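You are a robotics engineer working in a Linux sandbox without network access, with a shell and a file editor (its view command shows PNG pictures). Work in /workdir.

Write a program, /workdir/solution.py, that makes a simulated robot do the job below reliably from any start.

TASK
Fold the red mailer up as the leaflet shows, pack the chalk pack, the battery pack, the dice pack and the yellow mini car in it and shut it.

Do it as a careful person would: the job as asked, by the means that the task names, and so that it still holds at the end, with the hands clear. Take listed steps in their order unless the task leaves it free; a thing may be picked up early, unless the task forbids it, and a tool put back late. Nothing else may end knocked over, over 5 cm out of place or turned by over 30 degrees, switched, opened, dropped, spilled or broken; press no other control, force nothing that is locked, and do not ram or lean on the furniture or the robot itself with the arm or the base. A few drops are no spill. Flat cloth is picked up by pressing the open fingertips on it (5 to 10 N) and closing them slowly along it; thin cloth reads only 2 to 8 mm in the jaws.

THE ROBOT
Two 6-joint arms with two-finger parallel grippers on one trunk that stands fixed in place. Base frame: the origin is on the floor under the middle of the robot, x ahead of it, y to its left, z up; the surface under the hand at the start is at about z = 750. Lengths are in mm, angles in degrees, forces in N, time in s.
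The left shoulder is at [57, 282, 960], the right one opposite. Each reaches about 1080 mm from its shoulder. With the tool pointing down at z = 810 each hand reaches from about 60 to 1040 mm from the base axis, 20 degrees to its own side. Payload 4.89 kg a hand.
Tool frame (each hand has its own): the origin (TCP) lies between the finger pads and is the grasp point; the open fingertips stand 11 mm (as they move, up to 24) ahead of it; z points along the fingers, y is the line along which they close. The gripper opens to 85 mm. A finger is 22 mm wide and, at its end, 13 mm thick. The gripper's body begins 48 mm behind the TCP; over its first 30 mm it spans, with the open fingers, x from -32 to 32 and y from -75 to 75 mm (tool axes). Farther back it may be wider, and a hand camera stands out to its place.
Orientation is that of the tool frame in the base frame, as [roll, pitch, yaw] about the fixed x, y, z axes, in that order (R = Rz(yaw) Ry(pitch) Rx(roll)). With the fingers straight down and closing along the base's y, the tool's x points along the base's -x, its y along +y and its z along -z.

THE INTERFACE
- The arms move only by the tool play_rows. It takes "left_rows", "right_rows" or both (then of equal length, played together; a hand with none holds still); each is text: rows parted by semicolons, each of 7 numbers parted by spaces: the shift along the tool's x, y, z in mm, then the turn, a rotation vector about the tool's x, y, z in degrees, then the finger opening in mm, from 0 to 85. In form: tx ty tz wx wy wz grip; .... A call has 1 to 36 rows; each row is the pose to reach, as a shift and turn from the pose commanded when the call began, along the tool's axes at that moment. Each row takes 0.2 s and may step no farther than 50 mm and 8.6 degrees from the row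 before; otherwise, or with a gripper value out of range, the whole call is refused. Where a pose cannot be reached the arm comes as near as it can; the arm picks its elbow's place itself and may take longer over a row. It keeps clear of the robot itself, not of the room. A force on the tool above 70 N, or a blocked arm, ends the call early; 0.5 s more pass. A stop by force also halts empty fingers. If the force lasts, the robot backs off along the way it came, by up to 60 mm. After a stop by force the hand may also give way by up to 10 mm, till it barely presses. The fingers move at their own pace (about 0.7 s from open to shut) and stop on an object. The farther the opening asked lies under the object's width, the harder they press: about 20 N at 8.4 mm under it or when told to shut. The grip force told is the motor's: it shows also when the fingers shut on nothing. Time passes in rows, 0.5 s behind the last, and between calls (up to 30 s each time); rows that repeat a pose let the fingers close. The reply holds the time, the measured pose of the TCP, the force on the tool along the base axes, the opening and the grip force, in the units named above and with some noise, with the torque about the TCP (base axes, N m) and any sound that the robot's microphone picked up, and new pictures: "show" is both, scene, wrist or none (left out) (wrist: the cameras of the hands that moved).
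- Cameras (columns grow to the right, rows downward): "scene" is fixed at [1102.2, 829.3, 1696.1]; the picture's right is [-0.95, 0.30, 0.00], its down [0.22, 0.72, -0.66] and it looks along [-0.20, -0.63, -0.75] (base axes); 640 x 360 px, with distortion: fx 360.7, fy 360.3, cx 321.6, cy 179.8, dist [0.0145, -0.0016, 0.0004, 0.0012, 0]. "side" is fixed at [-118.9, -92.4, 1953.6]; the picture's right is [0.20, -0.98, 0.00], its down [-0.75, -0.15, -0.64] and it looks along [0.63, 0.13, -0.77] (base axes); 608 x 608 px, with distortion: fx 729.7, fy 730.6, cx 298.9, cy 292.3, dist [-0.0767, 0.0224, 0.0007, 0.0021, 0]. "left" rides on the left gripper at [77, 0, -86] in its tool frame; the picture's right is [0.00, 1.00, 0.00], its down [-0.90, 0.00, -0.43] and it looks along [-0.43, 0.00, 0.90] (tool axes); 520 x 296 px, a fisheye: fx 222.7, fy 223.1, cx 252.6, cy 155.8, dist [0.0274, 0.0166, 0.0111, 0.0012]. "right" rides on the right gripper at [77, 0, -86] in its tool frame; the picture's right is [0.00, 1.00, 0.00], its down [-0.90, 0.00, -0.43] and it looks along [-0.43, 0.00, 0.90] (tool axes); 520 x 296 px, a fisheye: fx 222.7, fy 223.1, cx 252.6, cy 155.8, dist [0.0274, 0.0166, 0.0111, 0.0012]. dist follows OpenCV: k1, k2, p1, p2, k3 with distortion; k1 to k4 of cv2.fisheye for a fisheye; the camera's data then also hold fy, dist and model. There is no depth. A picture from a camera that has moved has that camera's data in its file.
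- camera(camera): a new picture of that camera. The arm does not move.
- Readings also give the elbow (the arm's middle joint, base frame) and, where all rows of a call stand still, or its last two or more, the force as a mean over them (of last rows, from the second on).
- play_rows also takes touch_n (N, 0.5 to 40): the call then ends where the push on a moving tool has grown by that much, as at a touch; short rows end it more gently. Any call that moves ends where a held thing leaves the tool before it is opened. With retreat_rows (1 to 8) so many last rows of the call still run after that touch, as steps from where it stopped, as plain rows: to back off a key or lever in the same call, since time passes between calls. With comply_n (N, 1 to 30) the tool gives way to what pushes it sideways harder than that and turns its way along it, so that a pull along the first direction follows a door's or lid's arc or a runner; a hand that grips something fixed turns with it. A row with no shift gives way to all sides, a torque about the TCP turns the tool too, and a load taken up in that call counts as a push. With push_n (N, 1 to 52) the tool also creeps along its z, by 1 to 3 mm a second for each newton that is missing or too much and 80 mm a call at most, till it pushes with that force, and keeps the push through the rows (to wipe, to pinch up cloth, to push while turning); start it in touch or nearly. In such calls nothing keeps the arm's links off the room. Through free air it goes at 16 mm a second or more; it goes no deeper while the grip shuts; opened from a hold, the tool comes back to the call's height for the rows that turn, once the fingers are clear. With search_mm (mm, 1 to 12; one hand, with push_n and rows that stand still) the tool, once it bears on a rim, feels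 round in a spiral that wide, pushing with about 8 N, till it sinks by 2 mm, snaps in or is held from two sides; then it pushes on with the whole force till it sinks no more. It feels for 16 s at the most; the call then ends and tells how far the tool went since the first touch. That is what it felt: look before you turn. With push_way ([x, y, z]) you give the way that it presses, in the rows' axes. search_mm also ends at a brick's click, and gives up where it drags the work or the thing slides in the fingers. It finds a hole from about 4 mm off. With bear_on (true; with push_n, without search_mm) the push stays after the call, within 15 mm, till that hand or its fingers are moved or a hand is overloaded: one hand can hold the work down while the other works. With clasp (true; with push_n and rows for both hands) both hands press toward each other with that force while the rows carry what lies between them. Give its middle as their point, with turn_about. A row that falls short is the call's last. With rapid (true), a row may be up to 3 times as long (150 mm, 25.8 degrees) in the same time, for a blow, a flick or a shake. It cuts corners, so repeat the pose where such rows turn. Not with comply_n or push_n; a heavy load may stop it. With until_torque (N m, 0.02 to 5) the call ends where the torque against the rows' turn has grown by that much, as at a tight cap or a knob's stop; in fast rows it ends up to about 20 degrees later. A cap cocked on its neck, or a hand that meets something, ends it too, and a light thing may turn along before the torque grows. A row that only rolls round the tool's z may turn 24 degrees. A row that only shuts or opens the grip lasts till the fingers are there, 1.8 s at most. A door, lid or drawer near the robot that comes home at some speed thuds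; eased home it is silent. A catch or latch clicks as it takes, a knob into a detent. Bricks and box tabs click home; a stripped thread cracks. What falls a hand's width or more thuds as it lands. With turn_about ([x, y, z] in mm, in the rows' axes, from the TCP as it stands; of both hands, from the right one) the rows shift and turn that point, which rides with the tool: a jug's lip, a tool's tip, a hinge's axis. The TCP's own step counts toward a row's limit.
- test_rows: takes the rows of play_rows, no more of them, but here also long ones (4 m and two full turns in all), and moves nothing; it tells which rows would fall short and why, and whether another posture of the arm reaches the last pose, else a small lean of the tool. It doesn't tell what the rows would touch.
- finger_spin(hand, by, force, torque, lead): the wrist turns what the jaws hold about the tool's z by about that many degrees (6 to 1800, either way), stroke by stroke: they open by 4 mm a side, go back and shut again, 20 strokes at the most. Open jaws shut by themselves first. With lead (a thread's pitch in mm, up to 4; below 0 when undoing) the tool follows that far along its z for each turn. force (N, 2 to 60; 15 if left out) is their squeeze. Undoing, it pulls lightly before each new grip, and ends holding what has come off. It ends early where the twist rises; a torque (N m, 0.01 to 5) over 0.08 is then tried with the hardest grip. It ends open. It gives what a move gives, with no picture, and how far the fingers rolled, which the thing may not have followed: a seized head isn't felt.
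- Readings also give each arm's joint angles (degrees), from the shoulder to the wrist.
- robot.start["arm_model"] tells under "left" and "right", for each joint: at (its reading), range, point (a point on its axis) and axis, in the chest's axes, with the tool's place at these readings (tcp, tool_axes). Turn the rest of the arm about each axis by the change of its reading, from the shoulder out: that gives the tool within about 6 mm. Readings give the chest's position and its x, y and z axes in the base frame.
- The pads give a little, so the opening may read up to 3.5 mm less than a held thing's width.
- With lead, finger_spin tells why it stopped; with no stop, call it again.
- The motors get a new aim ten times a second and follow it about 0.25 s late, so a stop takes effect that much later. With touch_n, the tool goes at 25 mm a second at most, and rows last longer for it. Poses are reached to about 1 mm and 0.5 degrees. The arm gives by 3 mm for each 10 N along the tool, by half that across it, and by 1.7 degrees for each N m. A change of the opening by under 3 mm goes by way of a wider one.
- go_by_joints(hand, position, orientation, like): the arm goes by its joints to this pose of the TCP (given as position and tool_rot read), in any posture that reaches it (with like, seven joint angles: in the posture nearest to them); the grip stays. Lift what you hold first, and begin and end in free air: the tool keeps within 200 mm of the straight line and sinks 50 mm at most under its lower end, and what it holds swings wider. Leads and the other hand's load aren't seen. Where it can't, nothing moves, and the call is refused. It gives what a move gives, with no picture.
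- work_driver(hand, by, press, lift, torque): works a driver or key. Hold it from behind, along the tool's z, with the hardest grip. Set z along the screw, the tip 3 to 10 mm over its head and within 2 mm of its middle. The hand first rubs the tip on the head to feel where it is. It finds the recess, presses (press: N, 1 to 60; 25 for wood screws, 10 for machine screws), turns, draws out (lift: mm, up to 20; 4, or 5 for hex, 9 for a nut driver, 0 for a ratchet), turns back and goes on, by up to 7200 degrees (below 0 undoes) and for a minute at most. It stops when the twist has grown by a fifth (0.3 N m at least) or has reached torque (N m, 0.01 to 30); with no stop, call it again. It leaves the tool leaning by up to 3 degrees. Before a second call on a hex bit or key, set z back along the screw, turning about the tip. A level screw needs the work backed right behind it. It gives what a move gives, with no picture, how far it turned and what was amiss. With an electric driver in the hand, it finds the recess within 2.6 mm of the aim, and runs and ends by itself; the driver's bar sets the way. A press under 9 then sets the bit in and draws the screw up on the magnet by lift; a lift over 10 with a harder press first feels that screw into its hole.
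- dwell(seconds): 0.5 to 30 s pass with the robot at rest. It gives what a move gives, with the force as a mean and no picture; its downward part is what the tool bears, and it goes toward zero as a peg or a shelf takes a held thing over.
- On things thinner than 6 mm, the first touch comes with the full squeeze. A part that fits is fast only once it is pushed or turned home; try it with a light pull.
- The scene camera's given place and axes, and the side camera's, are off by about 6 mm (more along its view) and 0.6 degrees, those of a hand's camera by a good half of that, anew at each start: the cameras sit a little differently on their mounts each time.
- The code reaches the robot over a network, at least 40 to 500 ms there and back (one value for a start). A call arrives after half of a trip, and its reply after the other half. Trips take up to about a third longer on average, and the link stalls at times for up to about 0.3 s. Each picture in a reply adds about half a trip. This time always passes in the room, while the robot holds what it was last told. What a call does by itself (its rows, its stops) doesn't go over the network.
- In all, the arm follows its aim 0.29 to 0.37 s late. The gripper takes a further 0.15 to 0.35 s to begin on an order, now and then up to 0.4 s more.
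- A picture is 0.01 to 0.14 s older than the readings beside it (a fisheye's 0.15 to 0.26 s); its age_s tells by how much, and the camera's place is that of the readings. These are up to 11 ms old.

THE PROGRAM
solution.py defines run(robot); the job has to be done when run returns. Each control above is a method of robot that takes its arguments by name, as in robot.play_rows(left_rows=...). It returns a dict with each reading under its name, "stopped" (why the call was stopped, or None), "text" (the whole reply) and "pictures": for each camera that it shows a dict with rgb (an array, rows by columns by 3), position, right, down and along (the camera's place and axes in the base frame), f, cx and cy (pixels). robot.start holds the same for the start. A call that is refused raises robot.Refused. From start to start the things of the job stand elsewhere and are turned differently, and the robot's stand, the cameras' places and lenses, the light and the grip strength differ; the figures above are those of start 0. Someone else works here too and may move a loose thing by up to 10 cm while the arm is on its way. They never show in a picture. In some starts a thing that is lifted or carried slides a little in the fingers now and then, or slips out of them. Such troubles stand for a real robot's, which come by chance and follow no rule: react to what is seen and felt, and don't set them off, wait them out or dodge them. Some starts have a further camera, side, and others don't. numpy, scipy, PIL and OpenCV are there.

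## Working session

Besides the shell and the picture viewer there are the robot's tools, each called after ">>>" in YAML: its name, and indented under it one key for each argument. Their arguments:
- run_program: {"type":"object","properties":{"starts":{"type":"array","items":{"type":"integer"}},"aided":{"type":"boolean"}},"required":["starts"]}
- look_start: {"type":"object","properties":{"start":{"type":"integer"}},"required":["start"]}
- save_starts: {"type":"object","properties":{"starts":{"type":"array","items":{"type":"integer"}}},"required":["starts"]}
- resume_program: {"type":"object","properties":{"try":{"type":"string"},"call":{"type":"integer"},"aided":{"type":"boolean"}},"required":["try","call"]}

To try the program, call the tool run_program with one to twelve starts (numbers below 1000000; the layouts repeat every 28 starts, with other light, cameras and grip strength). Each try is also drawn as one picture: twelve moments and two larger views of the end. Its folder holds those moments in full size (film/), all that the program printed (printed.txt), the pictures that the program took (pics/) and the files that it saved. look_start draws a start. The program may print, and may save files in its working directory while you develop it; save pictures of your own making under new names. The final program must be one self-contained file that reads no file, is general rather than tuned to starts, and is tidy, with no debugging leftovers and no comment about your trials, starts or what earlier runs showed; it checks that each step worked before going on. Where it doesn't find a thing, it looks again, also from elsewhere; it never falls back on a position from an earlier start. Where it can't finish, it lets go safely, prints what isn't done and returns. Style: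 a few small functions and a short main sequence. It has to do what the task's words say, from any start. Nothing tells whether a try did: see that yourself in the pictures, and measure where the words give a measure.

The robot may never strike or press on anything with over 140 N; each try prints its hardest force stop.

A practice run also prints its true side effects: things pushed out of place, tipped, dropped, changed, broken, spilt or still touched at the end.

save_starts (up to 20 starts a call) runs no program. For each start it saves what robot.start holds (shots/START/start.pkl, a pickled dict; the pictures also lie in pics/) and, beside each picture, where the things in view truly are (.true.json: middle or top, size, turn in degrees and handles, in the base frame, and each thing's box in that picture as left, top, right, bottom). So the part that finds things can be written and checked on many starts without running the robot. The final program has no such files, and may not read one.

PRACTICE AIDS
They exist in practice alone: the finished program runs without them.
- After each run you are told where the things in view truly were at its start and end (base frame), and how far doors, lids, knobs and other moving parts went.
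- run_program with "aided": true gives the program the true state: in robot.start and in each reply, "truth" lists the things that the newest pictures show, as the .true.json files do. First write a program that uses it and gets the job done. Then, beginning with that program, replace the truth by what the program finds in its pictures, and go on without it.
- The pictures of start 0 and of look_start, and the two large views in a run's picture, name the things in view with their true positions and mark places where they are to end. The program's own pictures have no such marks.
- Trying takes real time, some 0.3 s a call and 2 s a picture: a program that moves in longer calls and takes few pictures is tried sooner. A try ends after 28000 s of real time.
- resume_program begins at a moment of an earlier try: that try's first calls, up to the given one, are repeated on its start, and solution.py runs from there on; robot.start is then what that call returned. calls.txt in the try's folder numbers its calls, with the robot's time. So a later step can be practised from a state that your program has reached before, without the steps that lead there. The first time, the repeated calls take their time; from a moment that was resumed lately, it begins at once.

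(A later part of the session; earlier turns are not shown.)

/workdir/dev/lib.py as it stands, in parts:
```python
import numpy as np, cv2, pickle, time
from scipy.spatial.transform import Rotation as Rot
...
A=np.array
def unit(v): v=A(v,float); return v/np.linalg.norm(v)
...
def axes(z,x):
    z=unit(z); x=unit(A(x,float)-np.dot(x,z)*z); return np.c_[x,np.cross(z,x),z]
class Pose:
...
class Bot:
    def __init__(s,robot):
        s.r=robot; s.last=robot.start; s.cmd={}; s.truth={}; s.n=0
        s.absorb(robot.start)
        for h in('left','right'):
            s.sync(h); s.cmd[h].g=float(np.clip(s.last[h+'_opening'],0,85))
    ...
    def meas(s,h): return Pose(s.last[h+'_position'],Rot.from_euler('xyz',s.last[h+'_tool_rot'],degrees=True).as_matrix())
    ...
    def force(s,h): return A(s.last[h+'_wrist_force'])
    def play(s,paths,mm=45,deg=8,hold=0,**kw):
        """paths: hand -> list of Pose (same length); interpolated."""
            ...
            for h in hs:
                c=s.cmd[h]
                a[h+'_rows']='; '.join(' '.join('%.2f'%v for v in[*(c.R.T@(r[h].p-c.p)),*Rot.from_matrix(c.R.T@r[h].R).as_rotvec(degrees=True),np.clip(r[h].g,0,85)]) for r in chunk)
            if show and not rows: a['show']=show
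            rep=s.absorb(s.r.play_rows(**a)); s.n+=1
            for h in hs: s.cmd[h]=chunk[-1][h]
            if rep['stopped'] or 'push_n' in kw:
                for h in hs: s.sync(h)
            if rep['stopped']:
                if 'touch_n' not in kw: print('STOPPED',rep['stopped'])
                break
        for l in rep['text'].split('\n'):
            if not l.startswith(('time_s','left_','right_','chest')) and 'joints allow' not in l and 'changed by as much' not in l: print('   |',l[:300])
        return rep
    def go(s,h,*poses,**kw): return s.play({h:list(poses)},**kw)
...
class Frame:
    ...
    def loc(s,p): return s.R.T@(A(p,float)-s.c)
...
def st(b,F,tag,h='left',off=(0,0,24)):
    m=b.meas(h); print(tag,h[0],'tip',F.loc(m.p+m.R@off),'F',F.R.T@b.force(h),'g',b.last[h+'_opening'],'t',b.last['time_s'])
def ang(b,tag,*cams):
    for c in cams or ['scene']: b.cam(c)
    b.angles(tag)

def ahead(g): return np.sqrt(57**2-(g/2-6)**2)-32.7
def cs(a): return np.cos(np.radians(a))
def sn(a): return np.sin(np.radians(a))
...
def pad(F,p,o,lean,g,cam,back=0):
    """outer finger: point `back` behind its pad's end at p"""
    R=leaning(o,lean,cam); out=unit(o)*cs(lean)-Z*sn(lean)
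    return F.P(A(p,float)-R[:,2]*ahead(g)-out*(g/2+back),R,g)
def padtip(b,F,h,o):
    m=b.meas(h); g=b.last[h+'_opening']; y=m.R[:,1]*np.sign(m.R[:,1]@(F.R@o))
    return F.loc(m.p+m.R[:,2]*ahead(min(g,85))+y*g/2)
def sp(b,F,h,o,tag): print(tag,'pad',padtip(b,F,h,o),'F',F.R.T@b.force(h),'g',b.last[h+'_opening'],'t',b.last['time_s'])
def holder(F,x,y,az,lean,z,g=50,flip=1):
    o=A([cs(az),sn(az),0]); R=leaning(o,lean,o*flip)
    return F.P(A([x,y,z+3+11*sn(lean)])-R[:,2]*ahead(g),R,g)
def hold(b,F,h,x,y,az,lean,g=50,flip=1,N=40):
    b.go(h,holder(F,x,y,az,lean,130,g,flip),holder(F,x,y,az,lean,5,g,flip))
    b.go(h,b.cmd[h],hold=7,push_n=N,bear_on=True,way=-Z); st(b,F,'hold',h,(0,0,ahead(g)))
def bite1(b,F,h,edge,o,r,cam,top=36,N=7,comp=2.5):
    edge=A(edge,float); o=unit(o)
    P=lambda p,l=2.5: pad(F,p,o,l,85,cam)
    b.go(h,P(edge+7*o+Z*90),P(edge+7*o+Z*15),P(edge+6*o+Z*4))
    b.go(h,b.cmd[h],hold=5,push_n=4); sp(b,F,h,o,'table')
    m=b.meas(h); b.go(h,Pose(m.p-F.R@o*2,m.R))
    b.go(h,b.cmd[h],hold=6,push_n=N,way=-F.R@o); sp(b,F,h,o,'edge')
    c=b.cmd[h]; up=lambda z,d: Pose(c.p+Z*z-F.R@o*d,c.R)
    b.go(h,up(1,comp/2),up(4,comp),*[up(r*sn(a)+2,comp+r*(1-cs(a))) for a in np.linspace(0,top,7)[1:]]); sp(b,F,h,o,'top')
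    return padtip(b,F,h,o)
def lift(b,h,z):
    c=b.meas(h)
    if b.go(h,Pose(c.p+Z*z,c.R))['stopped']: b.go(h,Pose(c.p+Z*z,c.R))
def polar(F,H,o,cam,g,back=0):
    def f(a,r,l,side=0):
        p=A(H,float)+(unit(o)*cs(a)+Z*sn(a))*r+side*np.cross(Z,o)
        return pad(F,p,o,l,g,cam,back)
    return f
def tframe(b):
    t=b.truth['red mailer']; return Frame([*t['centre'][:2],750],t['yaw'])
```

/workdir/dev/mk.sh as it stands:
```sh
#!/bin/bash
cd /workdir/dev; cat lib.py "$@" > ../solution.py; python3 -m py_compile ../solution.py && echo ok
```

>>> resume_program:
  try: "017_start19"
  call: 6
  aided: true

```text
start 19: the program ran to its end; ended at 25 s after 17 calls; force stops 0; side effects: mailer is still touched; picture: runs/018_start19/film.png
truly, at the start (base frame, mm): red mailer middle [685.0, 70.0, 751.0], turned -166.0 degrees; chalk pack middle [514.0, -242.0, 767.0], turned 52.0 degrees; red mailer inside top [686.0, 66.0, 753.0], turned -166.0 degrees; battery pack middle [456.0, -202.0, 767.0], turned 58.0 degrees; dice pack middle [399.0, -161.0, 768.0], turned 64.0 degrees; yellow mini car middle [571.0, -282.0, 769.0], turned 49.0 degrees; goods board middle [485.0, -222.0, 754.0], turned 55.0 degrees; red mailer right front ear middle [544.0, 123.0, 751.0], turned to -0.0 degrees (shut 90.0, open 0.0); red mailer right outer wall middle [556.0, 39.0, 751.0], turned to -0.0 degrees (shut 90.0, open 0.0); red mailer right wall top middle [524.0, 31.0, 751.0], turned to 0.0 degrees (shut 90.0, open 0.0); red mailer right inner wall middle [493.0, 24.0, 751.0], turned to 0.0 degrees (shut 90.0, open 0.0); red mailer right lid wing middle [615.0, -123.0, 751.0], turned to 0.0 degrees (shut 90.0, open 0.0); red mailer front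 wall middle [665.0, 154.0, 751.0], turned to 0.0 degrees (shut 90.0, open 0.0); red mailer right back ear middle [584.0, -41.0, 751.0], turned to 0.0 degrees (shut 90.0, open 0.0); red mailer back wall middle [706.0, -13.0, 751.0], turned to -0.0 degrees (shut 90.0, open 0.0); red mailer tuck flap middle [745.0, -174.0, 751.0], turned to -0.0 degrees (shut 90.0, open 0.0)
truly, at the end (base frame, mm): red mailer middle [686.0, 71.0, 751.0], turned -166.0 degrees; chalk pack middle [514.0, -242.0, 767.0], turned 52.0 degrees; red mailer inside top [687.0, 67.0, 753.0], turned -166.0 degrees; battery pack middle [456.0, -202.0, 767.0], turned 58.0 degrees; dice pack middle [399.0, -161.0, 768.0], turned 64.0 degrees; yellow mini car middle [571.0, -282.0, 769.0], turned 49.0 degrees; red mailer front wall middle [666.0, 154.0, 751.0], turned to 0.0 degrees (shut 90.0, open 0.0); red mailer right lid wing middle [615.0, -123.0, 752.0], turned to 0.8 degrees (shut 90.0, open 0.0); red mailer right outer wall middle [556.0, 39.0, 751.0], turned to 0.0 degrees (shut 90.0, open 0.0); red mailer back wall middle [706.0, -13.0, 752.0], turned to 0.4 degrees (shut 90.0, open 0.0); red mailer right back ear middle [584.0, -41.0, 752.0], turned to 0.0 degrees (shut 90.0, open 0.0); red mailer right front ear middle [544.0, 124.0, 752.0], turned to 0.0 degrees (shut 90.0, open 0.0); red mailer right wall top middle [524.0, 32.0, 752.0], turned to -0.0 degrees (shut 90.0, open 0.0); red mailer lid middle [726.0, -95.0, 752.0], turned to -0.5 degrees (shut 90.0, open 0.0); red mailer left outer wall middle [815.0, 102.0, 751.0], turned to 0.0 degrees (shut 90.0, open 0.0); red mailer left front ear middle [787.0, 182.0, 752.0], turned to 0.0 degrees (shut 90.0, open 0.0)
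truly, parts that move: red mailer right front ear turns from 90 (shut) to 0 (open) degrees: -0 at the start, -0 to -0 on the way, 0 at the end; red mailer right outer wall turns from 90 (shut) to 0 (open) degrees: -0 at the start, -0 to -0 on the way, 0 at the end; red mailer right wall top turns from 90 (shut) to 0 (open) degrees: 0 at the start, 0 to 0 on the way, -0 at the end; red mailer right inner wall turns from 90 (shut) to 0 (open) degrees: 0 at the start, 0 to 0 on the way, -0 at the end; red mailer right lid wing turns from 90 (shut) to 0 (open) degrees: 0 at the start, 0 to 4.1 on the way, 0.8 at the end; red mailer front wall turns from 90 (shut) to 0 (open) degrees: 0 at the start, 0 to 0 on the way, 0 at the end; red mailer right back ear turns from 90 (shut) to 0 (open) degrees: 0 at the start, 0 to 0 on the way, 0 at the end; red mailer back wall turns from 90 (shut) to 0 (open) degrees: -0 at the start, -0 to 16 on the way, 0.4 at the end
start pad [114.9 213.9  -0. ] F [-0.7  5.   1.7] g 85.3 t 15.1
4 pad [115.2 213.5   3.5] F [-1.8 11.6 -0.1] g 85.7 t 16.2
4 pad [115.1 212.7  11.1] F [ 1.8 11.2  0.6] g 85.7 t 17.1
4 {'right lid wing': 1.6, 'back wall': 2.2, 'lid': 2.6} [[686.0, 71.0, 751.0], -166.0, 0]
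8 pad [114.8 211.5  21.7] F [3.1 9.9 0.7] g 85.7 t 18.1
8 {'right lid wing': 3.2, 'back wall': 4.7, 'lid': 4.8} [[686.0, 71.0, 751.0], -166.0, 0]
12 pad [115.1 209.3  33.5] F [1.  7.3 0.9] g 85.7 t 19.2
12 {'right lid wing': 3.4, 'back wall': 7.5, 'lid': 7.2} [[686.0, 71.0, 751.0], -166.0, 0]
16 pad [115.  206.7  43.1] F [ 3.   5.7 -0.7] g 85.2 t 20.3
16 {'right lid wing': 3.5, 'back wall': 10.2, 'lid': 8.6} [[686.0, 71.0, 751.0], -166.0, 0]
20 pad [114.9 202.6  53.3] F [2.7 5.9 1.3] g 85.2 t 21.4
20 {'right lid wing': 4.1, 'back wall': 12.6, 'lid': 11.3} [[686.0, 71.0, 751.0], -166.0, 0]
24 pad [115.1 197.9  64.3] F [ 1.5  4.3 -0.1] g 85.2 t 22.4
24 {'right lid wing': 4.1, 'back wall': 16.0, 'lid': 12.1} [[686.0, 71.0, 751.0], -166.0, 0]
28 pad [114.8 192.2  74. ] F [ 0.7  0.1 -0.5] g 85.2 t 23.4
28 {'right lid wing': 0.8} [[686.0, 71.0, 751.0], -166.0, 0]
32 pad [114.9 185.8  84.3] F [0.6 0.3 0.2] g 85.2 t 24.4
32 {'right lid wing': 0.8} [[686.0, 71.0, 751.0], -166.0, 0]
```

```bash
cd /workdir/dev; cat > e9.py <<'E'
def run(robot):
    b=Bot(robot); F=Frame([685,70,750],-166)
    h='right'; o=Y; b.cmd[h].g=85; b.cmd['left'].g=50; r=157; comp=2.5; cam=X
    sp(b,F,h,o,'start')
    c=b.cmd[h]; up=lambda z,d: Pose(c.p+Z*z-F.R@o*d,c.R)
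    b.go(h,up(1,comp/2),up(4,comp),*[up(r*sn(a)+2,comp+.12*a+r*(1-cs(a))) for a in range(4,41,4)]); sp(b,F,h,o,'top'); ang(b,'top')
    p=padtip(b,F,h,o)
    b.go(h,pad(F,p+o*10,o,2.5,85,cam),pad(F,p+o*45,o,2.5,85,cam),pad(F,p+o*45+Z*20,o,2.5,85,cam)); ang(b,'rest')
    F=tframe(b)
    P=polar(F,[117,56.6,0],o,cam,0,-11)
    b.go(h,P(25,200,15),P(2.5,175,10)); sp(b,F,h,o,'low')
    b.go(h,P(2.5,158,10),P(10,150,15),P(20,143,25),P(35,138,30),P(50,138,35),P(65,138,40),P(80,138,40),mm=20); sp(b,F,h,o,80); ang(b,80)
    b.go(h,P(82,125,40,50),P(86,80,38,50),P(90,48,35,50),mm=20); sp(b,F,h,o,90); ang(b,90)
    b.go(h,*[P(a,46,35-(a-90)*.6,50) for a in (100,110,118)]); sp(b,F,h,o,118); ang(b,118)
    lift(b,'left',8); b.go('left',holder(F,30,-60,-90,35,40),holder(F,30,-180,-90,35,100)); ang(b,'free')
    b.go(h,*[P(a,46,max(0,35-(a-90)*.6),50) for a in (125,135,145,155)]); sp(b,F,h,o,155); ang(b,155)
    b.go(h,*[P(a,46,min(40,max(0,35-(a-90)*.6)),50) for a in (145,135,120,105,90,75)],P(70,100,45,50),P(60,170,30,50)); ang(b,'rest')
E
./mk.sh e9.py
```

```text
ok
```

>>> resume_program:
  try: "017_start19"
  call: 6
  aided: true

```text
start 19: the program ran to its end; ended at 38 s after 19 calls; force stops 0; side effects: none; picture: runs/019_start19/film.png
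truly, at the start (base frame, mm): red mailer middle [685.0, 70.0, 751.0], turned -166.0 degrees; chalk pack middle [514.0, -242.0, 767.0], turned 52.0 degrees; red mailer inside top [686.0, 66.0, 753.0], turned -166.0 degrees; battery pack middle [456.0, -202.0, 767.0], turned 58.0 degrees; dice pack middle [399.0, -161.0, 768.0], turned 64.0 degrees; yellow mini car middle [571.0, -282.0, 769.0], turned 49.0 degrees; goods board middle [485.0, -222.0, 754.0], turned 55.0 degrees; red mailer right front ear middle [544.0, 123.0, 751.0], turned to -0.0 degrees (shut 90.0, open 0.0); red mailer right outer wall middle [556.0, 39.0, 751.0], turned to -0.0 degrees (shut 90.0, open 0.0); red mailer right wall top middle [524.0, 31.0, 751.0], turned to 0.0 degrees (shut 90.0, open 0.0); red mailer right inner wall middle [493.0, 24.0, 751.0], turned to 0.0 degrees (shut 90.0, open 0.0); red mailer right lid wing middle [615.0, -123.0, 751.0], turned to 0.0 degrees (shut 90.0, open 0.0); red mailer front wall middle [665.0, 154.0, 751.0], turned to 0.0 degrees (shut 90.0, open 0.0); red mailer right back ear middle [584.0, -41.0, 751.0], turned to 0.0 degrees (shut 90.0, open 0.0); red mailer back wall middle [706.0, -13.0, 751.0], turned to -0.0 degrees (shut 90.0, open 0.0); red mailer tuck flap middle [745.0, -174.0, 751.0], turned to -0.0 degrees (shut 90.0, open 0.0)
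truly, at the end (base frame, mm): red mailer middle [679.0, 178.0, 752.0], turned 168.0 degrees; chalk pack middle [514.0, -242.0, 767.0], turned 52.0 degrees; red mailer inside top [679.0, 174.0, 753.0], turned 168.0 degrees; battery pack middle [456.0, -202.0, 767.0], turned 58.0 degrees; dice pack middle [399.0, -161.0, 768.0], turned 64.0 degrees; yellow mini car middle [571.0, -282.0, 769.0], turned 49.0 degrees; red mailer tuck flap middle [648.0, 28.0, 920.0], turned to -0.0 degrees (shut 90.0, open 0.0); red mailer right front ear middle [575.0, 286.0, 752.0], turned to 0.1 degrees (shut 90.0, open 0.0); red mailer right outer wall middle [549.0, 205.0, 752.0], turned to -0.0 degrees (shut 90.0, open 0.0); red mailer front wall middle [697.0, 262.0, 752.0], turned to 0.3 degrees (shut 90.0, open 0.0); red mailer right wall top middle [517.0, 212.0, 751.0], turned to 0.0 degrees (shut 90.0, open 0.0); red mailer right back ear middle [542.0, 132.0, 774.0], turned to 0.0 degrees (shut 90.0, open 0.0); red mailer right lid wing middle [544.0, 88.0, 849.0], turned to 1.4 degrees (shut 90.0, open 0.0); red mailer right inner wall middle [486.0, 219.0, 752.0], turned to 0.0 degrees (shut 90.0, open 0.0); red mailer lid middle [655.0, 64.0, 848.0], turned to 8.4 degrees (shut 90.0, open 0.0); red mailer back wall middle [664.0, 105.0, 776.0], turned to 54.4 degrees (shut 90.0, open 0.0)
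truly, parts that move: red mailer right front ear turns from 90 (shut) to 0 (open) degrees: -0 at the start, -0 to 0.1 on the way, 0.1 at the end; red mailer right outer wall turns from 90 (shut) to 0 (open) degrees: -0 at the start, -0.1 to 0.1 on the way, -0 at the end; red mailer right wall top turns from 90 (shut) to 0 (open) degrees: 0 at the start, 0 to 0 on the way, 0 at the end; red mailer right inner wall turns from 90 (shut) to 0 (open) degrees: 0 at the start, 0 to 0 on the way, 0 at the end; red mailer right lid wing turns from 90 (shut) to 0 (open) degrees: 0 at the start, 0 to 5.3 on the way, 1.4 at the end; red mailer front wall turns from 90 (shut) to 0 (open) degrees: 0 at the start, 0 to 0.3 on the way, 0.3 at the end; red mailer right back ear turns from 90 (shut) to 0 (open) degrees: 0 at the start, 0 to 0 on the way, 0 at the end; red mailer back wall turns from 90 (shut) to 0 (open) degrees: -0 at the start, -0 to 114.9 on the way, 54.4 at the end
start pad [114.9 213.9  -0. ] F [-0.7  5.   1.7] g 85.3 t 15.1
top pad [113.6 169.5 100.4] F [-0.3 -0.1 -0.1] g 85.3 t 18.2
top {'back wall': 3.1, 'lid': 4.7} [[686.0, 70.0, 751.0], -166.0, 0]
rest {'back wall': 3.1, 'lid': 4.7} [[686.0, 70.0, 751.0], -166.0, 0]
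low pad [118.2 240.    7.4] F [ 0.1 -0.  -1.1] g 0.0 t 21.3
80 pad [117.9  88.8 128.3] F [-0.3  1.2  0. ] g 0.0 t 24.4
80 {'right lid wing': 5.3, 'back wall': 67.6, 'lid': 19.3} [[686.0, 71.0, 751.0], -166.0, 0]
90 pad [66.3 64.9 44.1] F [0.2 3.  1.8] g 0.0 t 26.8
90 {'right lid wing': 1.4, 'back wall': 89.5, 'lid': 8.3} [[686.0, 71.0, 751.0], -166.0, 0]
118 pad [66.5 46.4 38.9] F [-1.2  4.1  0.5] g 0.0 t 28.2
118 {'right lid wing': 1.4, 'back wall': 114.9, 'lid': 8.5} [[686.0, 71.0, 751.0], -166.0, 0]
STOPPED stopped in row 1 (left hand): the held thing left the tool; the commanded pose is now the measured one
   | stopped in row 1 (left hand): the held thing left the tool; the commanded pose is now the measured one
free {'right lid wing': 1.4, 'back wall': 69.5, 'lid': 8.7} [[680.0, 127.0, 751.0], 179.0, 0]
155 pad [65.2 24.2 21.9] F [1.2 0.2 0.3] g 0.0 t 34.0
155 {'right lid wing': 1.4, 'back wall': 71.0, 'lid': 9.9} [[679.0, 175.0, 752.0], 168.0, 0]
rest {'right lid wing': 1.4, 'back wall': 54.4, 'lid': 8.4} [[679.0, 178.0, 752.0], 168.0, 0]
```

```bash
cd /workdir/dev
python3 - <<'E'
s=open('lib.py').read()
s=s.replace("top=36,N=7,comp=2.5):","top=36,N=7,comp=2.5,grow=0):").replace("comp+r*(1-cs(a))) for a in np.linspace(0,top,7)[1:]]","comp+grow*a+r*(1-cs(a))) for a in np.linspace(0,top,8)[1:]]")
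s+='''
def drag(b,h,F,G,N=15,at=(0,-8),cam=-Y):
    R=axes(-Z,cam); p=A([*at,3.])
    T=lambda F,z: F.P(p+Z*(z+11),R,85)
    b.go(h,T(F,130),T(F,4)); b.go(h,b.cmd[h],hold=6,push_n=N); st(b,F,'press',h,(0,0,11))
    c=b.cmd[h]; z=c.p[2]-T(F,0).p[2]; dy=(G.yaw-F.yaw+180)%360-180
    n=int(max(abs(dy)/4,np.linalg.norm(G.c-F.c)/10))+1
    b.go(h,*[T(Frame(F.c+(G.c-F.c)*k/n,F.yaw+dy*k/n),z) for k in range(1,n+1)]); st(b,G,'dragged',h,(0,0,11)); print(b.last[h+'_wrist_torque'])
    lift(b,h,8); lift(b,h,120)
'''
open('lib.py','w').write(s)
E
cat > e8.py <<'E'
def run(robot):
    b=Bot(robot); F=Frame([685,70,750],-166)
    hold(b,F,'left',30,-30,-90,42)
    h='right'; o=Y; cam=X
    p=bite1(b,F,h,[117,211,0],o,157,cam,top=28,N=6,grow=.12)
    b.go(h,pad(F,p+o*10,o,2.5,85,cam),pad(F,p+o*45,o,2.5,85,cam),pad(F,p+o*45+Z*20,o,2.5,85,cam)); ang(b,'rest')
    F=tframe(b)
    P=polar(F,[117,56.6,0],o,cam,0,-11)
    b.go(h,P(25,200,15),P(2.5,175,10)); sp(b,F,h,o,'low')
    b.go(h,P(2.5,158,10),P(10,150,15),P(20,143,25),P(35,135,30),P(50,130,40),P(62,125,50,50),P(70,90,50,50),P(80,48,42,50),mm=20); sp(b,F,h,o,80); ang(b,80)
    L=lambda a: max(0,42-(a-80)*.6)
    b.go(h,*[P(a,46,L(a),50) for a in (90,100,110,120,130,140,150,158)]); sp(b,F,h,o,158); ang(b,158)
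    b.go(h,*[P(a,46,L(a),50) for a in (145,135,120,105,90,75)],P(65,100,45,50),P(60,170,30,50)); ang(b,'rest')
    lift(b,'left',8); b.go('left',holder(F,30,-70,-90,42,50),holder(F,30,-120,-90,20,150)); ang(b,'free')
    b.go(h,Pose([550,-350,1050],axes(-Z,-X)))
    F=tframe(b)
    drag(b,'left',F,Frame([660,110,750],-80)); ang(b,'dragged')
E
./mk.sh e8.py
```

```text
ok
```

>>> run_program:
  starts: [19]
  aided: true

```text
start 19: the program ran to its end; ended at 48 s after 27 calls; force stops 0; side effects: none; picture: runs/020_start19/film.png
truly, at the start (base frame, mm): red mailer middle [685.0, 70.0, 751.0], turned -166.0 degrees; chalk pack middle [514.0, -242.0, 767.0], turned 52.0 degrees; red mailer inside top [686.0, 66.0, 753.0], turned -166.0 degrees; battery pack middle [456.0, -202.0, 767.0], turned 58.0 degrees; dice pack middle [399.0, -161.0, 768.0], turned 64.0 degrees; yellow mini car middle [571.0, -282.0, 769.0], turned 49.0 degrees; goods board middle [485.0, -222.0, 754.0], turned 55.0 degrees; red mailer right front ear middle [544.0, 123.0, 751.0], turned to -0.0 degrees (shut 90.0, open 0.0); red mailer right outer wall middle [556.0, 39.0, 751.0], turned to -0.0 degrees (shut 90.0, open 0.0); red mailer right wall top middle [524.0, 31.0, 751.0], turned to 0.0 degrees (shut 90.0, open 0.0); red mailer right inner wall middle [493.0, 24.0, 751.0], turned to 0.0 degrees (shut 90.0, open 0.0); red mailer right lid wing middle [615.0, -123.0, 751.0], turned to 0.0 degrees (shut 90.0, open 0.0); red mailer front wall middle [665.0, 154.0, 751.0], turned to 0.0 degrees (shut 90.0, open 0.0); red mailer right back ear middle [584.0, -41.0, 751.0], turned to 0.0 degrees (shut 90.0, open 0.0); red mailer back wall middle [706.0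, -13.0, 751.0], turned to -0.0 degrees (shut 90.0, open 0.0); red mailer tuck flap middle [745.0, -174.0, 751.0], turned to -0.0 degrees (shut 90.0, open 0.0)
truly, at the end (base frame, mm): red mailer middle [681.0, 77.0, 753.0], turned -163.0 degrees; chalk pack middle [514.0, -242.0, 767.0], turned 52.0 degrees; red mailer inside top [682.0, 73.0, 754.0], turned -163.0 degrees; battery pack middle [456.0, -202.0, 767.0], turned 58.0 degrees; dice pack middle [399.0, -161.0, 768.0], turned 64.0 degrees; yellow mini car middle [571.0, -282.0, 769.0], turned 49.0 degrees; red mailer front wall middle [655.0, 159.0, 755.0], turned to 0.0 degrees (shut 90.0, open 0.0); red mailer right front ear middle [537.0, 120.0, 755.0], turned to 0.1 degrees (shut 90.0, open 0.0); red mailer right outer wall middle [554.0, 37.0, 753.0], turned to 0.2 degrees (shut 90.0, open 0.0); red mailer back wall middle [707.0, -5.0, 752.0], turned to 1.4 degrees (shut 90.0, open 0.0); red mailer right wall top middle [523.0, 27.0, 753.0], turned to -0.0 degrees (shut 90.0, open 0.0); red mailer left front ear middle [775.0, 195.0, 755.0], turned to 0.0 degrees (shut 90.0, open 0.0); red mailer left outer wall middle [808.0, 117.0, 753.0], turned to 0.0 degrees (shut 90.0, open 0.0); red mailer right back ear middle [587.0, -41.0, 752.0], turned to 0.0 degrees (shut 90.0, open 0.0); red mailer right inner wall middle [492.0, 18.0, 753.0], turned to -0.0 degrees (shut 90.0, open 0.0); red mailer left wall top middle [839.0, 127.0, 753.0], turned to -0.0 degrees (shut 90.0, open 0.0)
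truly, parts that move: red mailer right front ear turns from 90 (shut) to 0 (open) degrees: -0 at the start, -0 to 0.1 on the way, 0.1 at the end; red mailer right outer wall turns from 90 (shut) to 0 (open) degrees: -0 at the start, -0 to 0.2 on the way, 0.2 at the end; red mailer right wall top turns from 90 (shut) to 0 (open) degrees: 0 at the start, 0 to 0 on the way, -0 at the end; red mailer right inner wall turns from 90 (shut) to 0 (open) degrees: 0 at the start, 0 to 0 on the way, -0 at the end; red mailer right lid wing turns from 90 (shut) to 0 (open) degrees: 0 at the start, 0 to 4.9 on the way, 1 at the end; red mailer front wall turns from 90 (shut) to 0 (open) degrees: 0 at the start, 0 to 0.3 on the way, 0 at the end; red mailer right back ear turns from 90 (shut) to 0 (open) degrees: 0 at the start, 0 to 0 on the way, 0 at the end; red mailer back wall turns from 90 (shut) to 0 (open) degrees: -0 at the start, -0 to 17.8 on the way, 1.4 at the end
hold l tip [ 29.2 -27.2   9. ] F [ 5.1 -0.5 38.3] g 53.7 t 6.5
table pad [114.9 217.7  -0.1] F [ 3.7 -0.5  6.1] g 85.3 t 12.0
edge pad [115.2 213.8   0.6] F [-1.   4.3 -0.8] g 85.3 t 15.2
top pad [115.4 190.8  76.7] F [0.7 5.8 2.2] g 85.7 t 17.7
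rest {'right lid wing': 1.1, 'back wall': 1.3, 'lid': 1.8} [[686.0, 71.0, 751.0], -166.0, 0]
low pad [118.6 239.7   7.3] F [0.8 0.3 0.2] g 0.0 t 20.6
80 pad [65.  72.1 40. ] F [ 0.2 -0.3  0.4] g 0.0 t 24.5
80 {'right lid wing': 1.0, 'back wall': 1.3, 'lid': 1.8} [[686.0, 71.0, 751.0], -166.0, 0]
158 pad [66.  23.  18.9] F [-0.2 -0.  -0.4] g 0.0 t 26.9
158 {'right lid wing': 1.0, 'back wall': 1.3, 'lid': 1.9} [[686.0, 71.0, 751.0], -166.0, 0]
rest {'right lid wing': 1.0, 'back wall': 1.3, 'lid': 1.9} [[686.0, 70.0, 751.0], -166.0, 0]
STOPPED stopped in row 1 (left hand): the held thing left the tool; the commanded pose is now the measured one
   | stopped in row 1 (left hand): the held thing left the tool; the commanded pose is now the measured one
free {'right lid wing': 1.0, 'back wall': 1.4, 'lid': 1.9} [[686.0, 70.0, 753.0], -166.0, 1]
press l tip [-1.7 -7.1  2.1] F [ 3.8 -3.2 16.2] g 85.6 t 40.9
dragged l tip [ 1.4 -8.7  1.4] F [ 1.3 -3.4 11.4] g 87.3 t 46.0
[-0.34, -0.01, -0.31]
dragged {'right lid wing': 1.0, 'back wall': 1.4, 'lid': 1.9} [[681.0, 77.0, 753.0], -163.0, 1]
```

```bash
cd /workdir/dev
python3 - <<'E'
s=open('lib.py').read()
s+='''
def pry(b,F,h,edge,o,r,cam,top,l0=2.5,l1=2.5,comp=2.5,grow=0,N=6,leave=True):
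    edge=A(edge,float); o=unit(o)
    P=lambda p,l=l0: pad(F,p,o,l,85,cam)
    b.go(h,P(edge+8*o+Z*70),P(edge+8*o+Z*15),P(edge+7*o+Z*(4+13*sn(l0))))
    b.go(h,b.cmd[h],hold=5,push_n=4,way=-Z); sp(b,F,h,o,'table')
    m=b.meas(h); b.go(h,Pose(m.p-F.R@o*2,m.R))
    b.go(h,b.cmd[h],hold=6,push_n=N,way=-F.R@o); sp(b,F,h,o,'edge')
    c=b.cmd[h]; p0=F.loc(c.p+c.R[:,2]*ahead(85)+c.R[:,1]*np.sign(c.R[:,1]@(F.R@o))*42.5); H=p0-o*r
    at=lambda a,d: P(H+Z*2+(o*cs(a)+Z*sn(a))*(r-d),l0+(l1-l0)*min(1,a/30))
    b.go(h,P(p0+Z-o*comp/2),*[at(a,min(13,comp+grow*a)) for a in np.linspace(100/r,top,2+int(top/6))]); sp(b,F,h,o,'top'); ang(b,'top')
    if leave:
        b.go(h,*[at(a,min(13,comp+grow*a)) for a in np.arange(top,top*.4,-8)],at(top*.4,-15),at(top*.4,-25),P(edge+15*o+Z*(r*sn(top*.5)+25))); ang(b,'rest')
def carry(b,h,F,G,th,x=0,cam=X):
    e=-Y*cs(th)+Z*sn(th); R=axes(-e,cam)
    T=lambda F,r,g,z=0: F.P(A([x,-56.6,1.5+z])+e*(r+ahead(g)),R,g)
    b.go(h,T(F,130,24),T(F,70,24),T(F,30,24)); b.go(h,T(F,30,0),hold=2); print('pinch',b.last[h+'_opening'],b.last[h+'_grasp_force'],b.force(h))
    dy=(G.yaw-F.yaw+180)%360-180; n=int(max(abs(dy)/5,np.linalg.norm(G.c-F.c)/15))+1
    b.go(h,*[T(Frame(F.c+(G.c-F.c)*k/n,F.yaw+dy*k/n),30,0,2) for k in range(n+1)],T(G,30,0))
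    b.go(h,T(G,30,24),hold=2); b.go(h,T(G,70,24),T(G,130,24))
def rest(b,h):
    c=b.cmd[h]; b.go(h,Pose([*c.p[:2],max(c.p[2],1000)],c.R),Pose([480,380 if h=='left' else -250,1050],axes(-Z,-X)))
def unhold(b,h):
    lift(b,h,8); c=b.cmd[h]; b.go(h,Pose(c.p-c.R[:,2]*130,c.R))
'''
open('lib.py','w').write(s)
E
cat > e10.py <<'E'
def run(robot):
    b=Bot(robot); F=Frame([685,70,750],-166)
    hold(b,F,'right',40,10,50,30)
    pry(b,F,'left',[-40,-115.1,0],-Y,58.5,X,30)
    pry(b,F,'left',[-40,-115.1,0],-Y,58.5,X,95,10,30,1,.14,4)
    unhold(b,'right'); ang(b,'free'); F=tframe(b)
    hold(b,F,'left',30,-30,-90,42)
    h='right'; o=Y; cam=X
    pry(b,F,h,[117,211,0],o,157,cam,28,grow=.12)
    pry(b,F,h,[117,211,0],o,157,cam,60,6,30,1,.14,4)
    F=tframe(b)
    P=polar(F,[117,56.6,0],o,cam,0,-11)
    b.go(h,P(30,200,15),P(8,180,15)); sp(b,F,h,o,'low')
    b.go(h,P(8,150,15),P(20,143,25),P(35,135,30),P(50,130,40),P(62,125,50,50),P(70,90,50,50),P(80,48,42,50),mm=20); sp(b,F,h,o,80); ang(b,80)
    L=lambda a: max(0,42-(a-80)*.6)
    b.go(h,*[P(a,46,L(a),50) for a in (90,100,110,120,130,140,150,158)]); sp(b,F,h,o,158); ang(b,158)
    b.go(h,*[P(a,46,L(a),50) for a in (145,135,120,105,90,75)],P(65,100,45,50),P(60,170,30,50)); ang(b,'rest')
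    unhold(b,'left'); rest(b,'right'); ang(b,'free')
    F=tframe(b)
    carry(b,'left',F,Frame([690,130,750],-80),b.truth['red mailer front wall']['now'],-35,X); ang(b,'dragged')
E
./mk.sh e10.py
```

```text
ok
```

>>> run_program:
  starts: [19]
  aided: true

```text
start 19: the program ran to its end; ended at 94 s after 56 calls; force stops 5, the hardest at 86 N; side effects: mailer front is still touched; picture: runs/021_start19/film.png
truly, at the start (base frame, mm): red mailer middle [685.0, 70.0, 751.0], turned -166.0 degrees; chalk pack middle [514.0, -242.0, 767.0], turned 52.0 degrees; red mailer inside top [686.0, 66.0, 753.0], turned -166.0 degrees; battery pack middle [456.0, -202.0, 767.0], turned 58.0 degrees; dice pack middle [399.0, -161.0, 768.0], turned 64.0 degrees; yellow mini car middle [571.0, -282.0, 769.0], turned 49.0 degrees; goods board middle [485.0, -222.0, 754.0], turned 55.0 degrees; red mailer right front ear middle [544.0, 123.0, 751.0], turned to -0.0 degrees (shut 90.0, open 0.0); red mailer right outer wall middle [556.0, 39.0, 751.0], turned to -0.0 degrees (shut 90.0, open 0.0); red mailer right wall top middle [524.0, 31.0, 751.0], turned to 0.0 degrees (shut 90.0, open 0.0); red mailer right inner wall middle [493.0, 24.0, 751.0], turned to 0.0 degrees (shut 90.0, open 0.0); red mailer right lid wing middle [615.0, -123.0, 751.0], turned to 0.0 degrees (shut 90.0, open 0.0); red mailer front wall middle [665.0, 154.0, 751.0], turned to 0.0 degrees (shut 90.0, open 0.0); red mailer right back ear middle [584.0, -41.0, 751.0], turned to 0.0 degrees (shut 90.0, open 0.0); red mailer back wall middle [706.0, -13.0, 751.0], turned to -0.0 degrees (shut 90.0, open 0.0); red mailer tuck flap middle [745.0, -174.0, 751.0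], turned to -0.0 degrees (shut 90.0, open 0.0)
truly, at the end (base frame, mm): red mailer middle [660.0, 105.0, 757.0], turned -150.0 degrees; chalk pack middle [514.0, -242.0, 767.0], turned 52.0 degrees; red mailer inside top [662.0, 102.0, 759.0], turned -150.0 degrees; battery pack middle [456.0, -202.0, 767.0], turned 58.0 degrees; dice pack middle [399.0, -161.0, 768.0], turned 64.0 degrees; yellow mini car middle [571.0, -282.0, 769.0], turned 49.0 degrees; red mailer front wall middle [617.0, 179.0, 752.0], turned to 5.2 degrees (shut 90.0, open 0.0); red mailer right front ear middle [510.0, 115.0, 752.0], turned to 1.2 degrees (shut 90.0, open 0.0); red mailer right outer wall middle [545.0, 38.0, 757.0], turned to 0.0 degrees (shut 90.0, open 0.0); red mailer right wall top middle [517.0, 21.0, 757.0], turned to 0.0 degrees (shut 90.0, open 0.0); red mailer left front ear middle [725.0, 241.0, 752.0], turned to 0.5 degrees (shut 90.0, open 0.0); red mailer right inner wall middle [489.0, 5.0, 757.0], turned to -0.0 degrees (shut 90.0, open 0.0); red mailer back wall middle [702.0, 33.0, 774.0], turned to 19.4 degrees (shut 90.0, open 0.0); red mailer left outer wall middle [775.0, 173.0, 757.0], turned to 0.0 degrees (shut 90.0, open 0.0); red mailer right back ear middle [594.0, -28.0, 774.0], turned to 0.0 degrees (shut 90.0, open 0.0); red mailer lid middle [711.0, 19.0, 841.0], turned to 75.7 degrees (shut 90.0, open 0.0)
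truly, parts that move: red mailer right front ear turns from 90 (shut) to 0 (open) degrees: -0 at the start, -0 to 1.2 on the way, 1.2 at the end; red mailer right outer wall turns from 90 (shut) to 0 (open) degrees: -0 at the start, -0 to 0.7 on the way, 0 at the end; red mailer right wall top turns from 90 (shut) to 0 (open) degrees: 0 at the start, -0.1 to 0 on the way, 0 at the end; red mailer right inner wall turns from 90 (shut) to 0 (open) degrees: 0 at the start, -0.1 to 0 on the way, -0 at the end; red mailer right lid wing turns from 90 (shut) to 0 (open) degrees: 0 at the start, -10.7 to 8 on the way, 1.5 at the end; red mailer front wall turns from 90 (shut) to 0 (open) degrees: 0 at the start, 0 to 29 on the way, 5.2 at the end; red mailer right back ear turns from 90 (shut) to 0 (open) degrees: 0 at the start, 0 to 0 on the way, 0 at the end; red mailer back wall turns from 90 (shut) to 0 (open) degrees: -0 at the start, -0 to 60.3 on the way, 19.4 at the end
: 18.9, 'tuck flap': -38.4, 'lid': 80.7} [[696.0, 84.0, 751.0], -160.0, 0]
STOPPED stopped in row 3 (left hand): the held thing left the tool; the commanded pose is now the measured one
   | stopped in row 3 (left hand): the held thing left the tool; the commanded pose is now the measured one
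free {'right lid wing': 1.5, 'front wall': 10.4, 'back wall': 18.9, 'tuck flap': -38.4, 'lid': 80.2} [[693.0, 91.0, 751.0], -160.0, 0]
STOPPED stopped in row 16 (left hand): the force on the tool passed its limit at 70 N (the readings are from after the stop); the commanded pose is now the measured one
   | stops so far: 1, the hardest at 70 N
   | stopped in row 16 (left hand): the force on the tool passed its limit at 70 N (the readings are from after the stop); the commanded pose is now the measured one
STOPPED stopped in row 2 (left hand): the force on the tool passed its limit at 78 N (the readings are from after the stop); the commanded pose is now the measured one
   | stops so far: 2, the hardest at 78 N
   | stopped in row 2 (left hand): the force on the tool passed its limit at 78 N (the readings are from after the stop); the commanded pose is now the measured one
pinch 18.0 0.0 [-0.7 -0.1  1.9]
STOPPED stopped in row 3 (left hand): the force on the tool passed its limit at 86 N (the readings are from after the stop); the commanded pose is now the measured one
   | stops so far: 3, the hardest at 86 N
   | stopped in row 3 (left hand): the force on the tool passed its limit at 86 N (the readings are from after the stop); the commanded pose is now the measured one
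STOPPED stopped in row 7 (left hand): the force on the tool passed its limit at 74 N (the readings are from after the stop); the commanded pose is now the measured one
   | stops so far: 4, the hardest at 86 N
   | stopped in row 7 (left hand): the force on the tool passed its limit at 74 N (the readings are from after the stop); the commanded pose is now the measured one
STOPPED stopped in row 6 (left hand): the force on the tool passed its limit at 76 N (the readings are from after the stop); the commanded pose is now the measured one
   | stops so far: 5, the hardest at 86 N
   | stopped in row 6 (left hand): the force on the tool passed its limit at 76 N (the readings are from after the stop); the commanded pose is now the measured one
dragged {'right front ear': 1.2, 'right lid wing': 1.5, 'front wall': 5.2, 'back wall': 19.5, 'tuck flap': -38.4, 'lid': 75.7} [[659.0, 105.0, 757.0], -149.0, 5]
```

```bash
cd /workdir; grep -v '^   |' runs/021_start19/printed.txt | head -32 | cut -c1-170; ls runs/021_start19/ runs/021_start19/pics | head -40
```

```text
hold r tip [40.8  9.7  6.2] F [ 3.6 -0.7 41.5] g 56.1 t 5.5
table pad [ -39.  -122.1   -0.3] F [ 1.5 -2.2  4.6] g 85.0 t 11.0
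edge pad [ -39.  -114.9    0. ] F [ 1.4 -6.2  0.6] g 85.7 t 14.0
top pad [ -40.1 -105.9   28.6] F [-0.2 -9.2  0. ] g 85.7 t 16.3
top {'front wall': 29.0} [[686.0, 69.0, 751.0], -167.0, 0]
rest {'front wall': 10.5} [[686.0, 69.0, 751.0], -167.0, 0]
table pad [ -40.9 -122.     1.1] F [-0.6 -0.4  4.6] g 85.0 t 22.0
edge pad [ -41.2 -118.7    1.2] F [-0.  -1.7  3. ] g 85.0 t 25.1
top pad [-40.9 -54.6  47.2] F [ 0.  -0.4 -0.1] g 85.0 t 29.4
top {'front wall': 10.5} [[686.0, 69.0, 751.0], -167.0, 0]
rest {'front wall': 10.5} [[686.0, 69.0, 751.0], -167.0, 0]
STOPPED stopped in row 3 (right hand): the held thing left the tool; the commanded pose is now the measured one
free {'front wall': 10.5} [[685.0, 67.0, 752.0], -167.0, 0]
hold l tip [ 31.6 -33.2   8.9] F [ 3.9 -1.  41.2] g 54.3 t 41.9
table pad [117.8 217.9  -0.1] F [ 0.5 -0.7  2.8] g 85.2 t 46.7
edge pad [117.4 213.   -0.1] F [-0.4  3.2  4.2] g 85.2 t 49.8
top pad [118.7 190.8  71. ] F [1.  9.1 3.6] g 85.8 t 51.9
top {'right lid wing': 8.0, 'front wall': 10.5, 'back wall': 11.8, 'lid': 24.0} [[685.0, 68.0, 751.0], -167.0, 0]
rest {'right lid wing': 1.0, 'front wall': 10.5, 'lid': 5.9} [[685.0, 68.0, 751.0], -167.0, 0]
table pad [115.9 216.    0.3] F [ 2.2 -0.9  4.1] g 85.4 t 58.3
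edge pad [116.4 211.7   0.9] F [0.3 2.8 1.1] g 85.2 t 61.3
top pad [115.9 128.  130.2] F [-0.8  1.9 -0.3] g 85.2 t 64.7
top {'right lid wing': 4.1, 'front wall': 10.5, 'back wall': 47.7, 'lid': 21.8} [[686.0, 68.0, 751.0], -167.0, 0]
rest {'right lid wing': 1.4, 'front wall': 10.5, 'back wall': 17.3, 'lid': 7.9} [[686.0, 68.0, 751.0], -167.0, 0]
low pad [121.3 244.2  24.1] F [ 0.3  0.2 -0.2] g 0.0 t 69.1
80 pad [67.  76.1 43.1] F [2.2 5.6 7.7] g 0.0 t 73.7
80 {'right outer wall': 0.7, 'right lid wing': 1.9, 'front wall': 10.4, 'back wall': 24.1, 'lid': 133.8} [[697.0, 82.0, 751.0], -160.0, 0]
158 pad [66.2 24.6 33.3] F [ 4.8  5.4 31.5] g 0.0 t 76.1
158 {'right outer wall': 0.7, 'right lid wing': -10.7, 'front wall': 10.4, 'back wall': 60.3, 'tuck flap': -79.3, 'lid': 139.6} [[697.0, 82.0, 751.0], -160.0, 0]
rest {'right outer wall': 0.7, 'right lid wing': 1.5, 'front wall': 10.4, 'back wall': 18.9, 'tuck flap': -38.4, 'lid': 80.7} [[696.0, 84.0, 751.0], -160.0, 0]
STOPPED stopped in row 3 (left hand): the held thing left the tool; the commanded pose is now the measured one
free {'right lid wing': 1.5, 'front wall': 10.4, 'back wall': 18.9, 'tuck flap': -38.4, 'lid': 80.2} [[693.0, 91.0, 751.0], -160.0, 0]
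runs/021_start19/:
calls.txt
film
film.png
pics
printed.txt
solution.py

runs/021_start19/pics:
000_left.json
000_left.png
000_right.json
000_right.png
000_scene.json
000_scene.png
000_side.json
000_side.png
011_scene.json
011_scene.png
013_scene.json
013_scene.png
020_scene.json
020_scene.png
022_scene.json
022_scene.png
025_scene.json
025_scene.png
035_scene.json
035_scene.png
037_scene.json
037_scene.png
044_scene.json
044_scene.png
046_scene.json
046_scene.png
050_scene.json
050_scene.png
052_scene.json
052_scene.png
054_scene.json
```

```bash
cd /workdir/dev
python3 - <<'E'
s=open('lib.py').read()
s=s.replace("""            if rep['stopped']:
""","""            if rep['stopped'] and 'held thing left' in rep['stopped'] and not s.carrying:
                k=int(re.search(r'row (\\d+)',rep['stopped']).group(1))-1; print('   (left)')
                rest=chunk[k:]+rows
                return s.play({h:[r[h] for r in rest] for h in hs},show=show,**kw)
            if rep['stopped']:
""").replace("import numpy as np,","import re, numpy as np,").replace("s.truth={};","s.truth={}; s.carrying=False;")
s=s.replace("""                if 'touch_n' not in kw: print('STOPPED',rep['stopped'])
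""","""                if 'touch_n' not in kw: raise RuntimeError(rep['stopped'])
""")
s+='''
def now(b,n): return b.truth['red mailer '+n]['now']
def scoop(b,F,h,edge,o,r,cam,top,leave=True,l1=30):
    edge=A(edge,float); o=unit(o); H=edge-o*r
    P=lambda p,l=15: pad(F,p,o,l,85,cam)
    b.go(h,P(edge+10*o+Z*60),P(edge+9*o+Z*6))
    b.go(h,b.cmd[h],hold=5,push_n=3,way=-Z); sp(b,F,h,o,'table')
    def at(a,d=0):
        z=r*np.radians(a)
        return P(H+Z*2+(o*cs(a)+Z*sn(a))*(r-d-np.interp(z,[0,5,15,30,50],[3,5,8,11,13])),np.interp(z,[0,15],[15,l1]))
    b.go(h,at(0,-6),at(0),*[at(a) for a in np.linspace(250/r,top,2+int(top/7))]); sp(b,F,h,o,'top'); ang(b,'top')
    if leave:
        b.go(h,*[at(a) for a in np.arange(top,top*.3,-8)],at(top*.3,-25),at(top*.3,-35),P(edge+20*o+Z*(r*sn(top*.5)+25))); ang(b,'rest')
'''
open('lib.py','w').write(s)
s=open('e10.py').read()
s=s.replace("pry(b,F,'left',[-40,-115.1,0],-Y,58.5,X,95,10,30,1,.14,4)","F=tframe(b); scoop(b,F,'left',[-40,-115.1,0],-Y,58.5,X,95); assert now(b,'front wall')>30")
s=s.replace("pry(b,F,h,[117,211,0],o,157,cam,60,6,30,1,.14,4)","F=tframe(b); scoop(b,F,h,[117,212.5,0],o,156,cam,60); assert now(b,'back wall')>10")
s=s.replace("P(35,135,30),P(50,130,40),P(62,125,50,50),P(70,90,50,50),P(80,48,42,50),mm=20); sp(b,F,h,o,80); ang(b,80)","P(35,138,30),P(50,136,35),P(65,134,40),P(80,132,42),P(82,120,42,50),P(85,80,42,50),P(88,48,38,50),mm=20); sp(b,F,h,o,80); ang(b,80); assert now(b,'back wall')>70")
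s=s.replace("for a in (90,100,","for a in (100,")
open('e10.py','w').write(s)
E
./mk.sh e10.py
```

```text
ok
```

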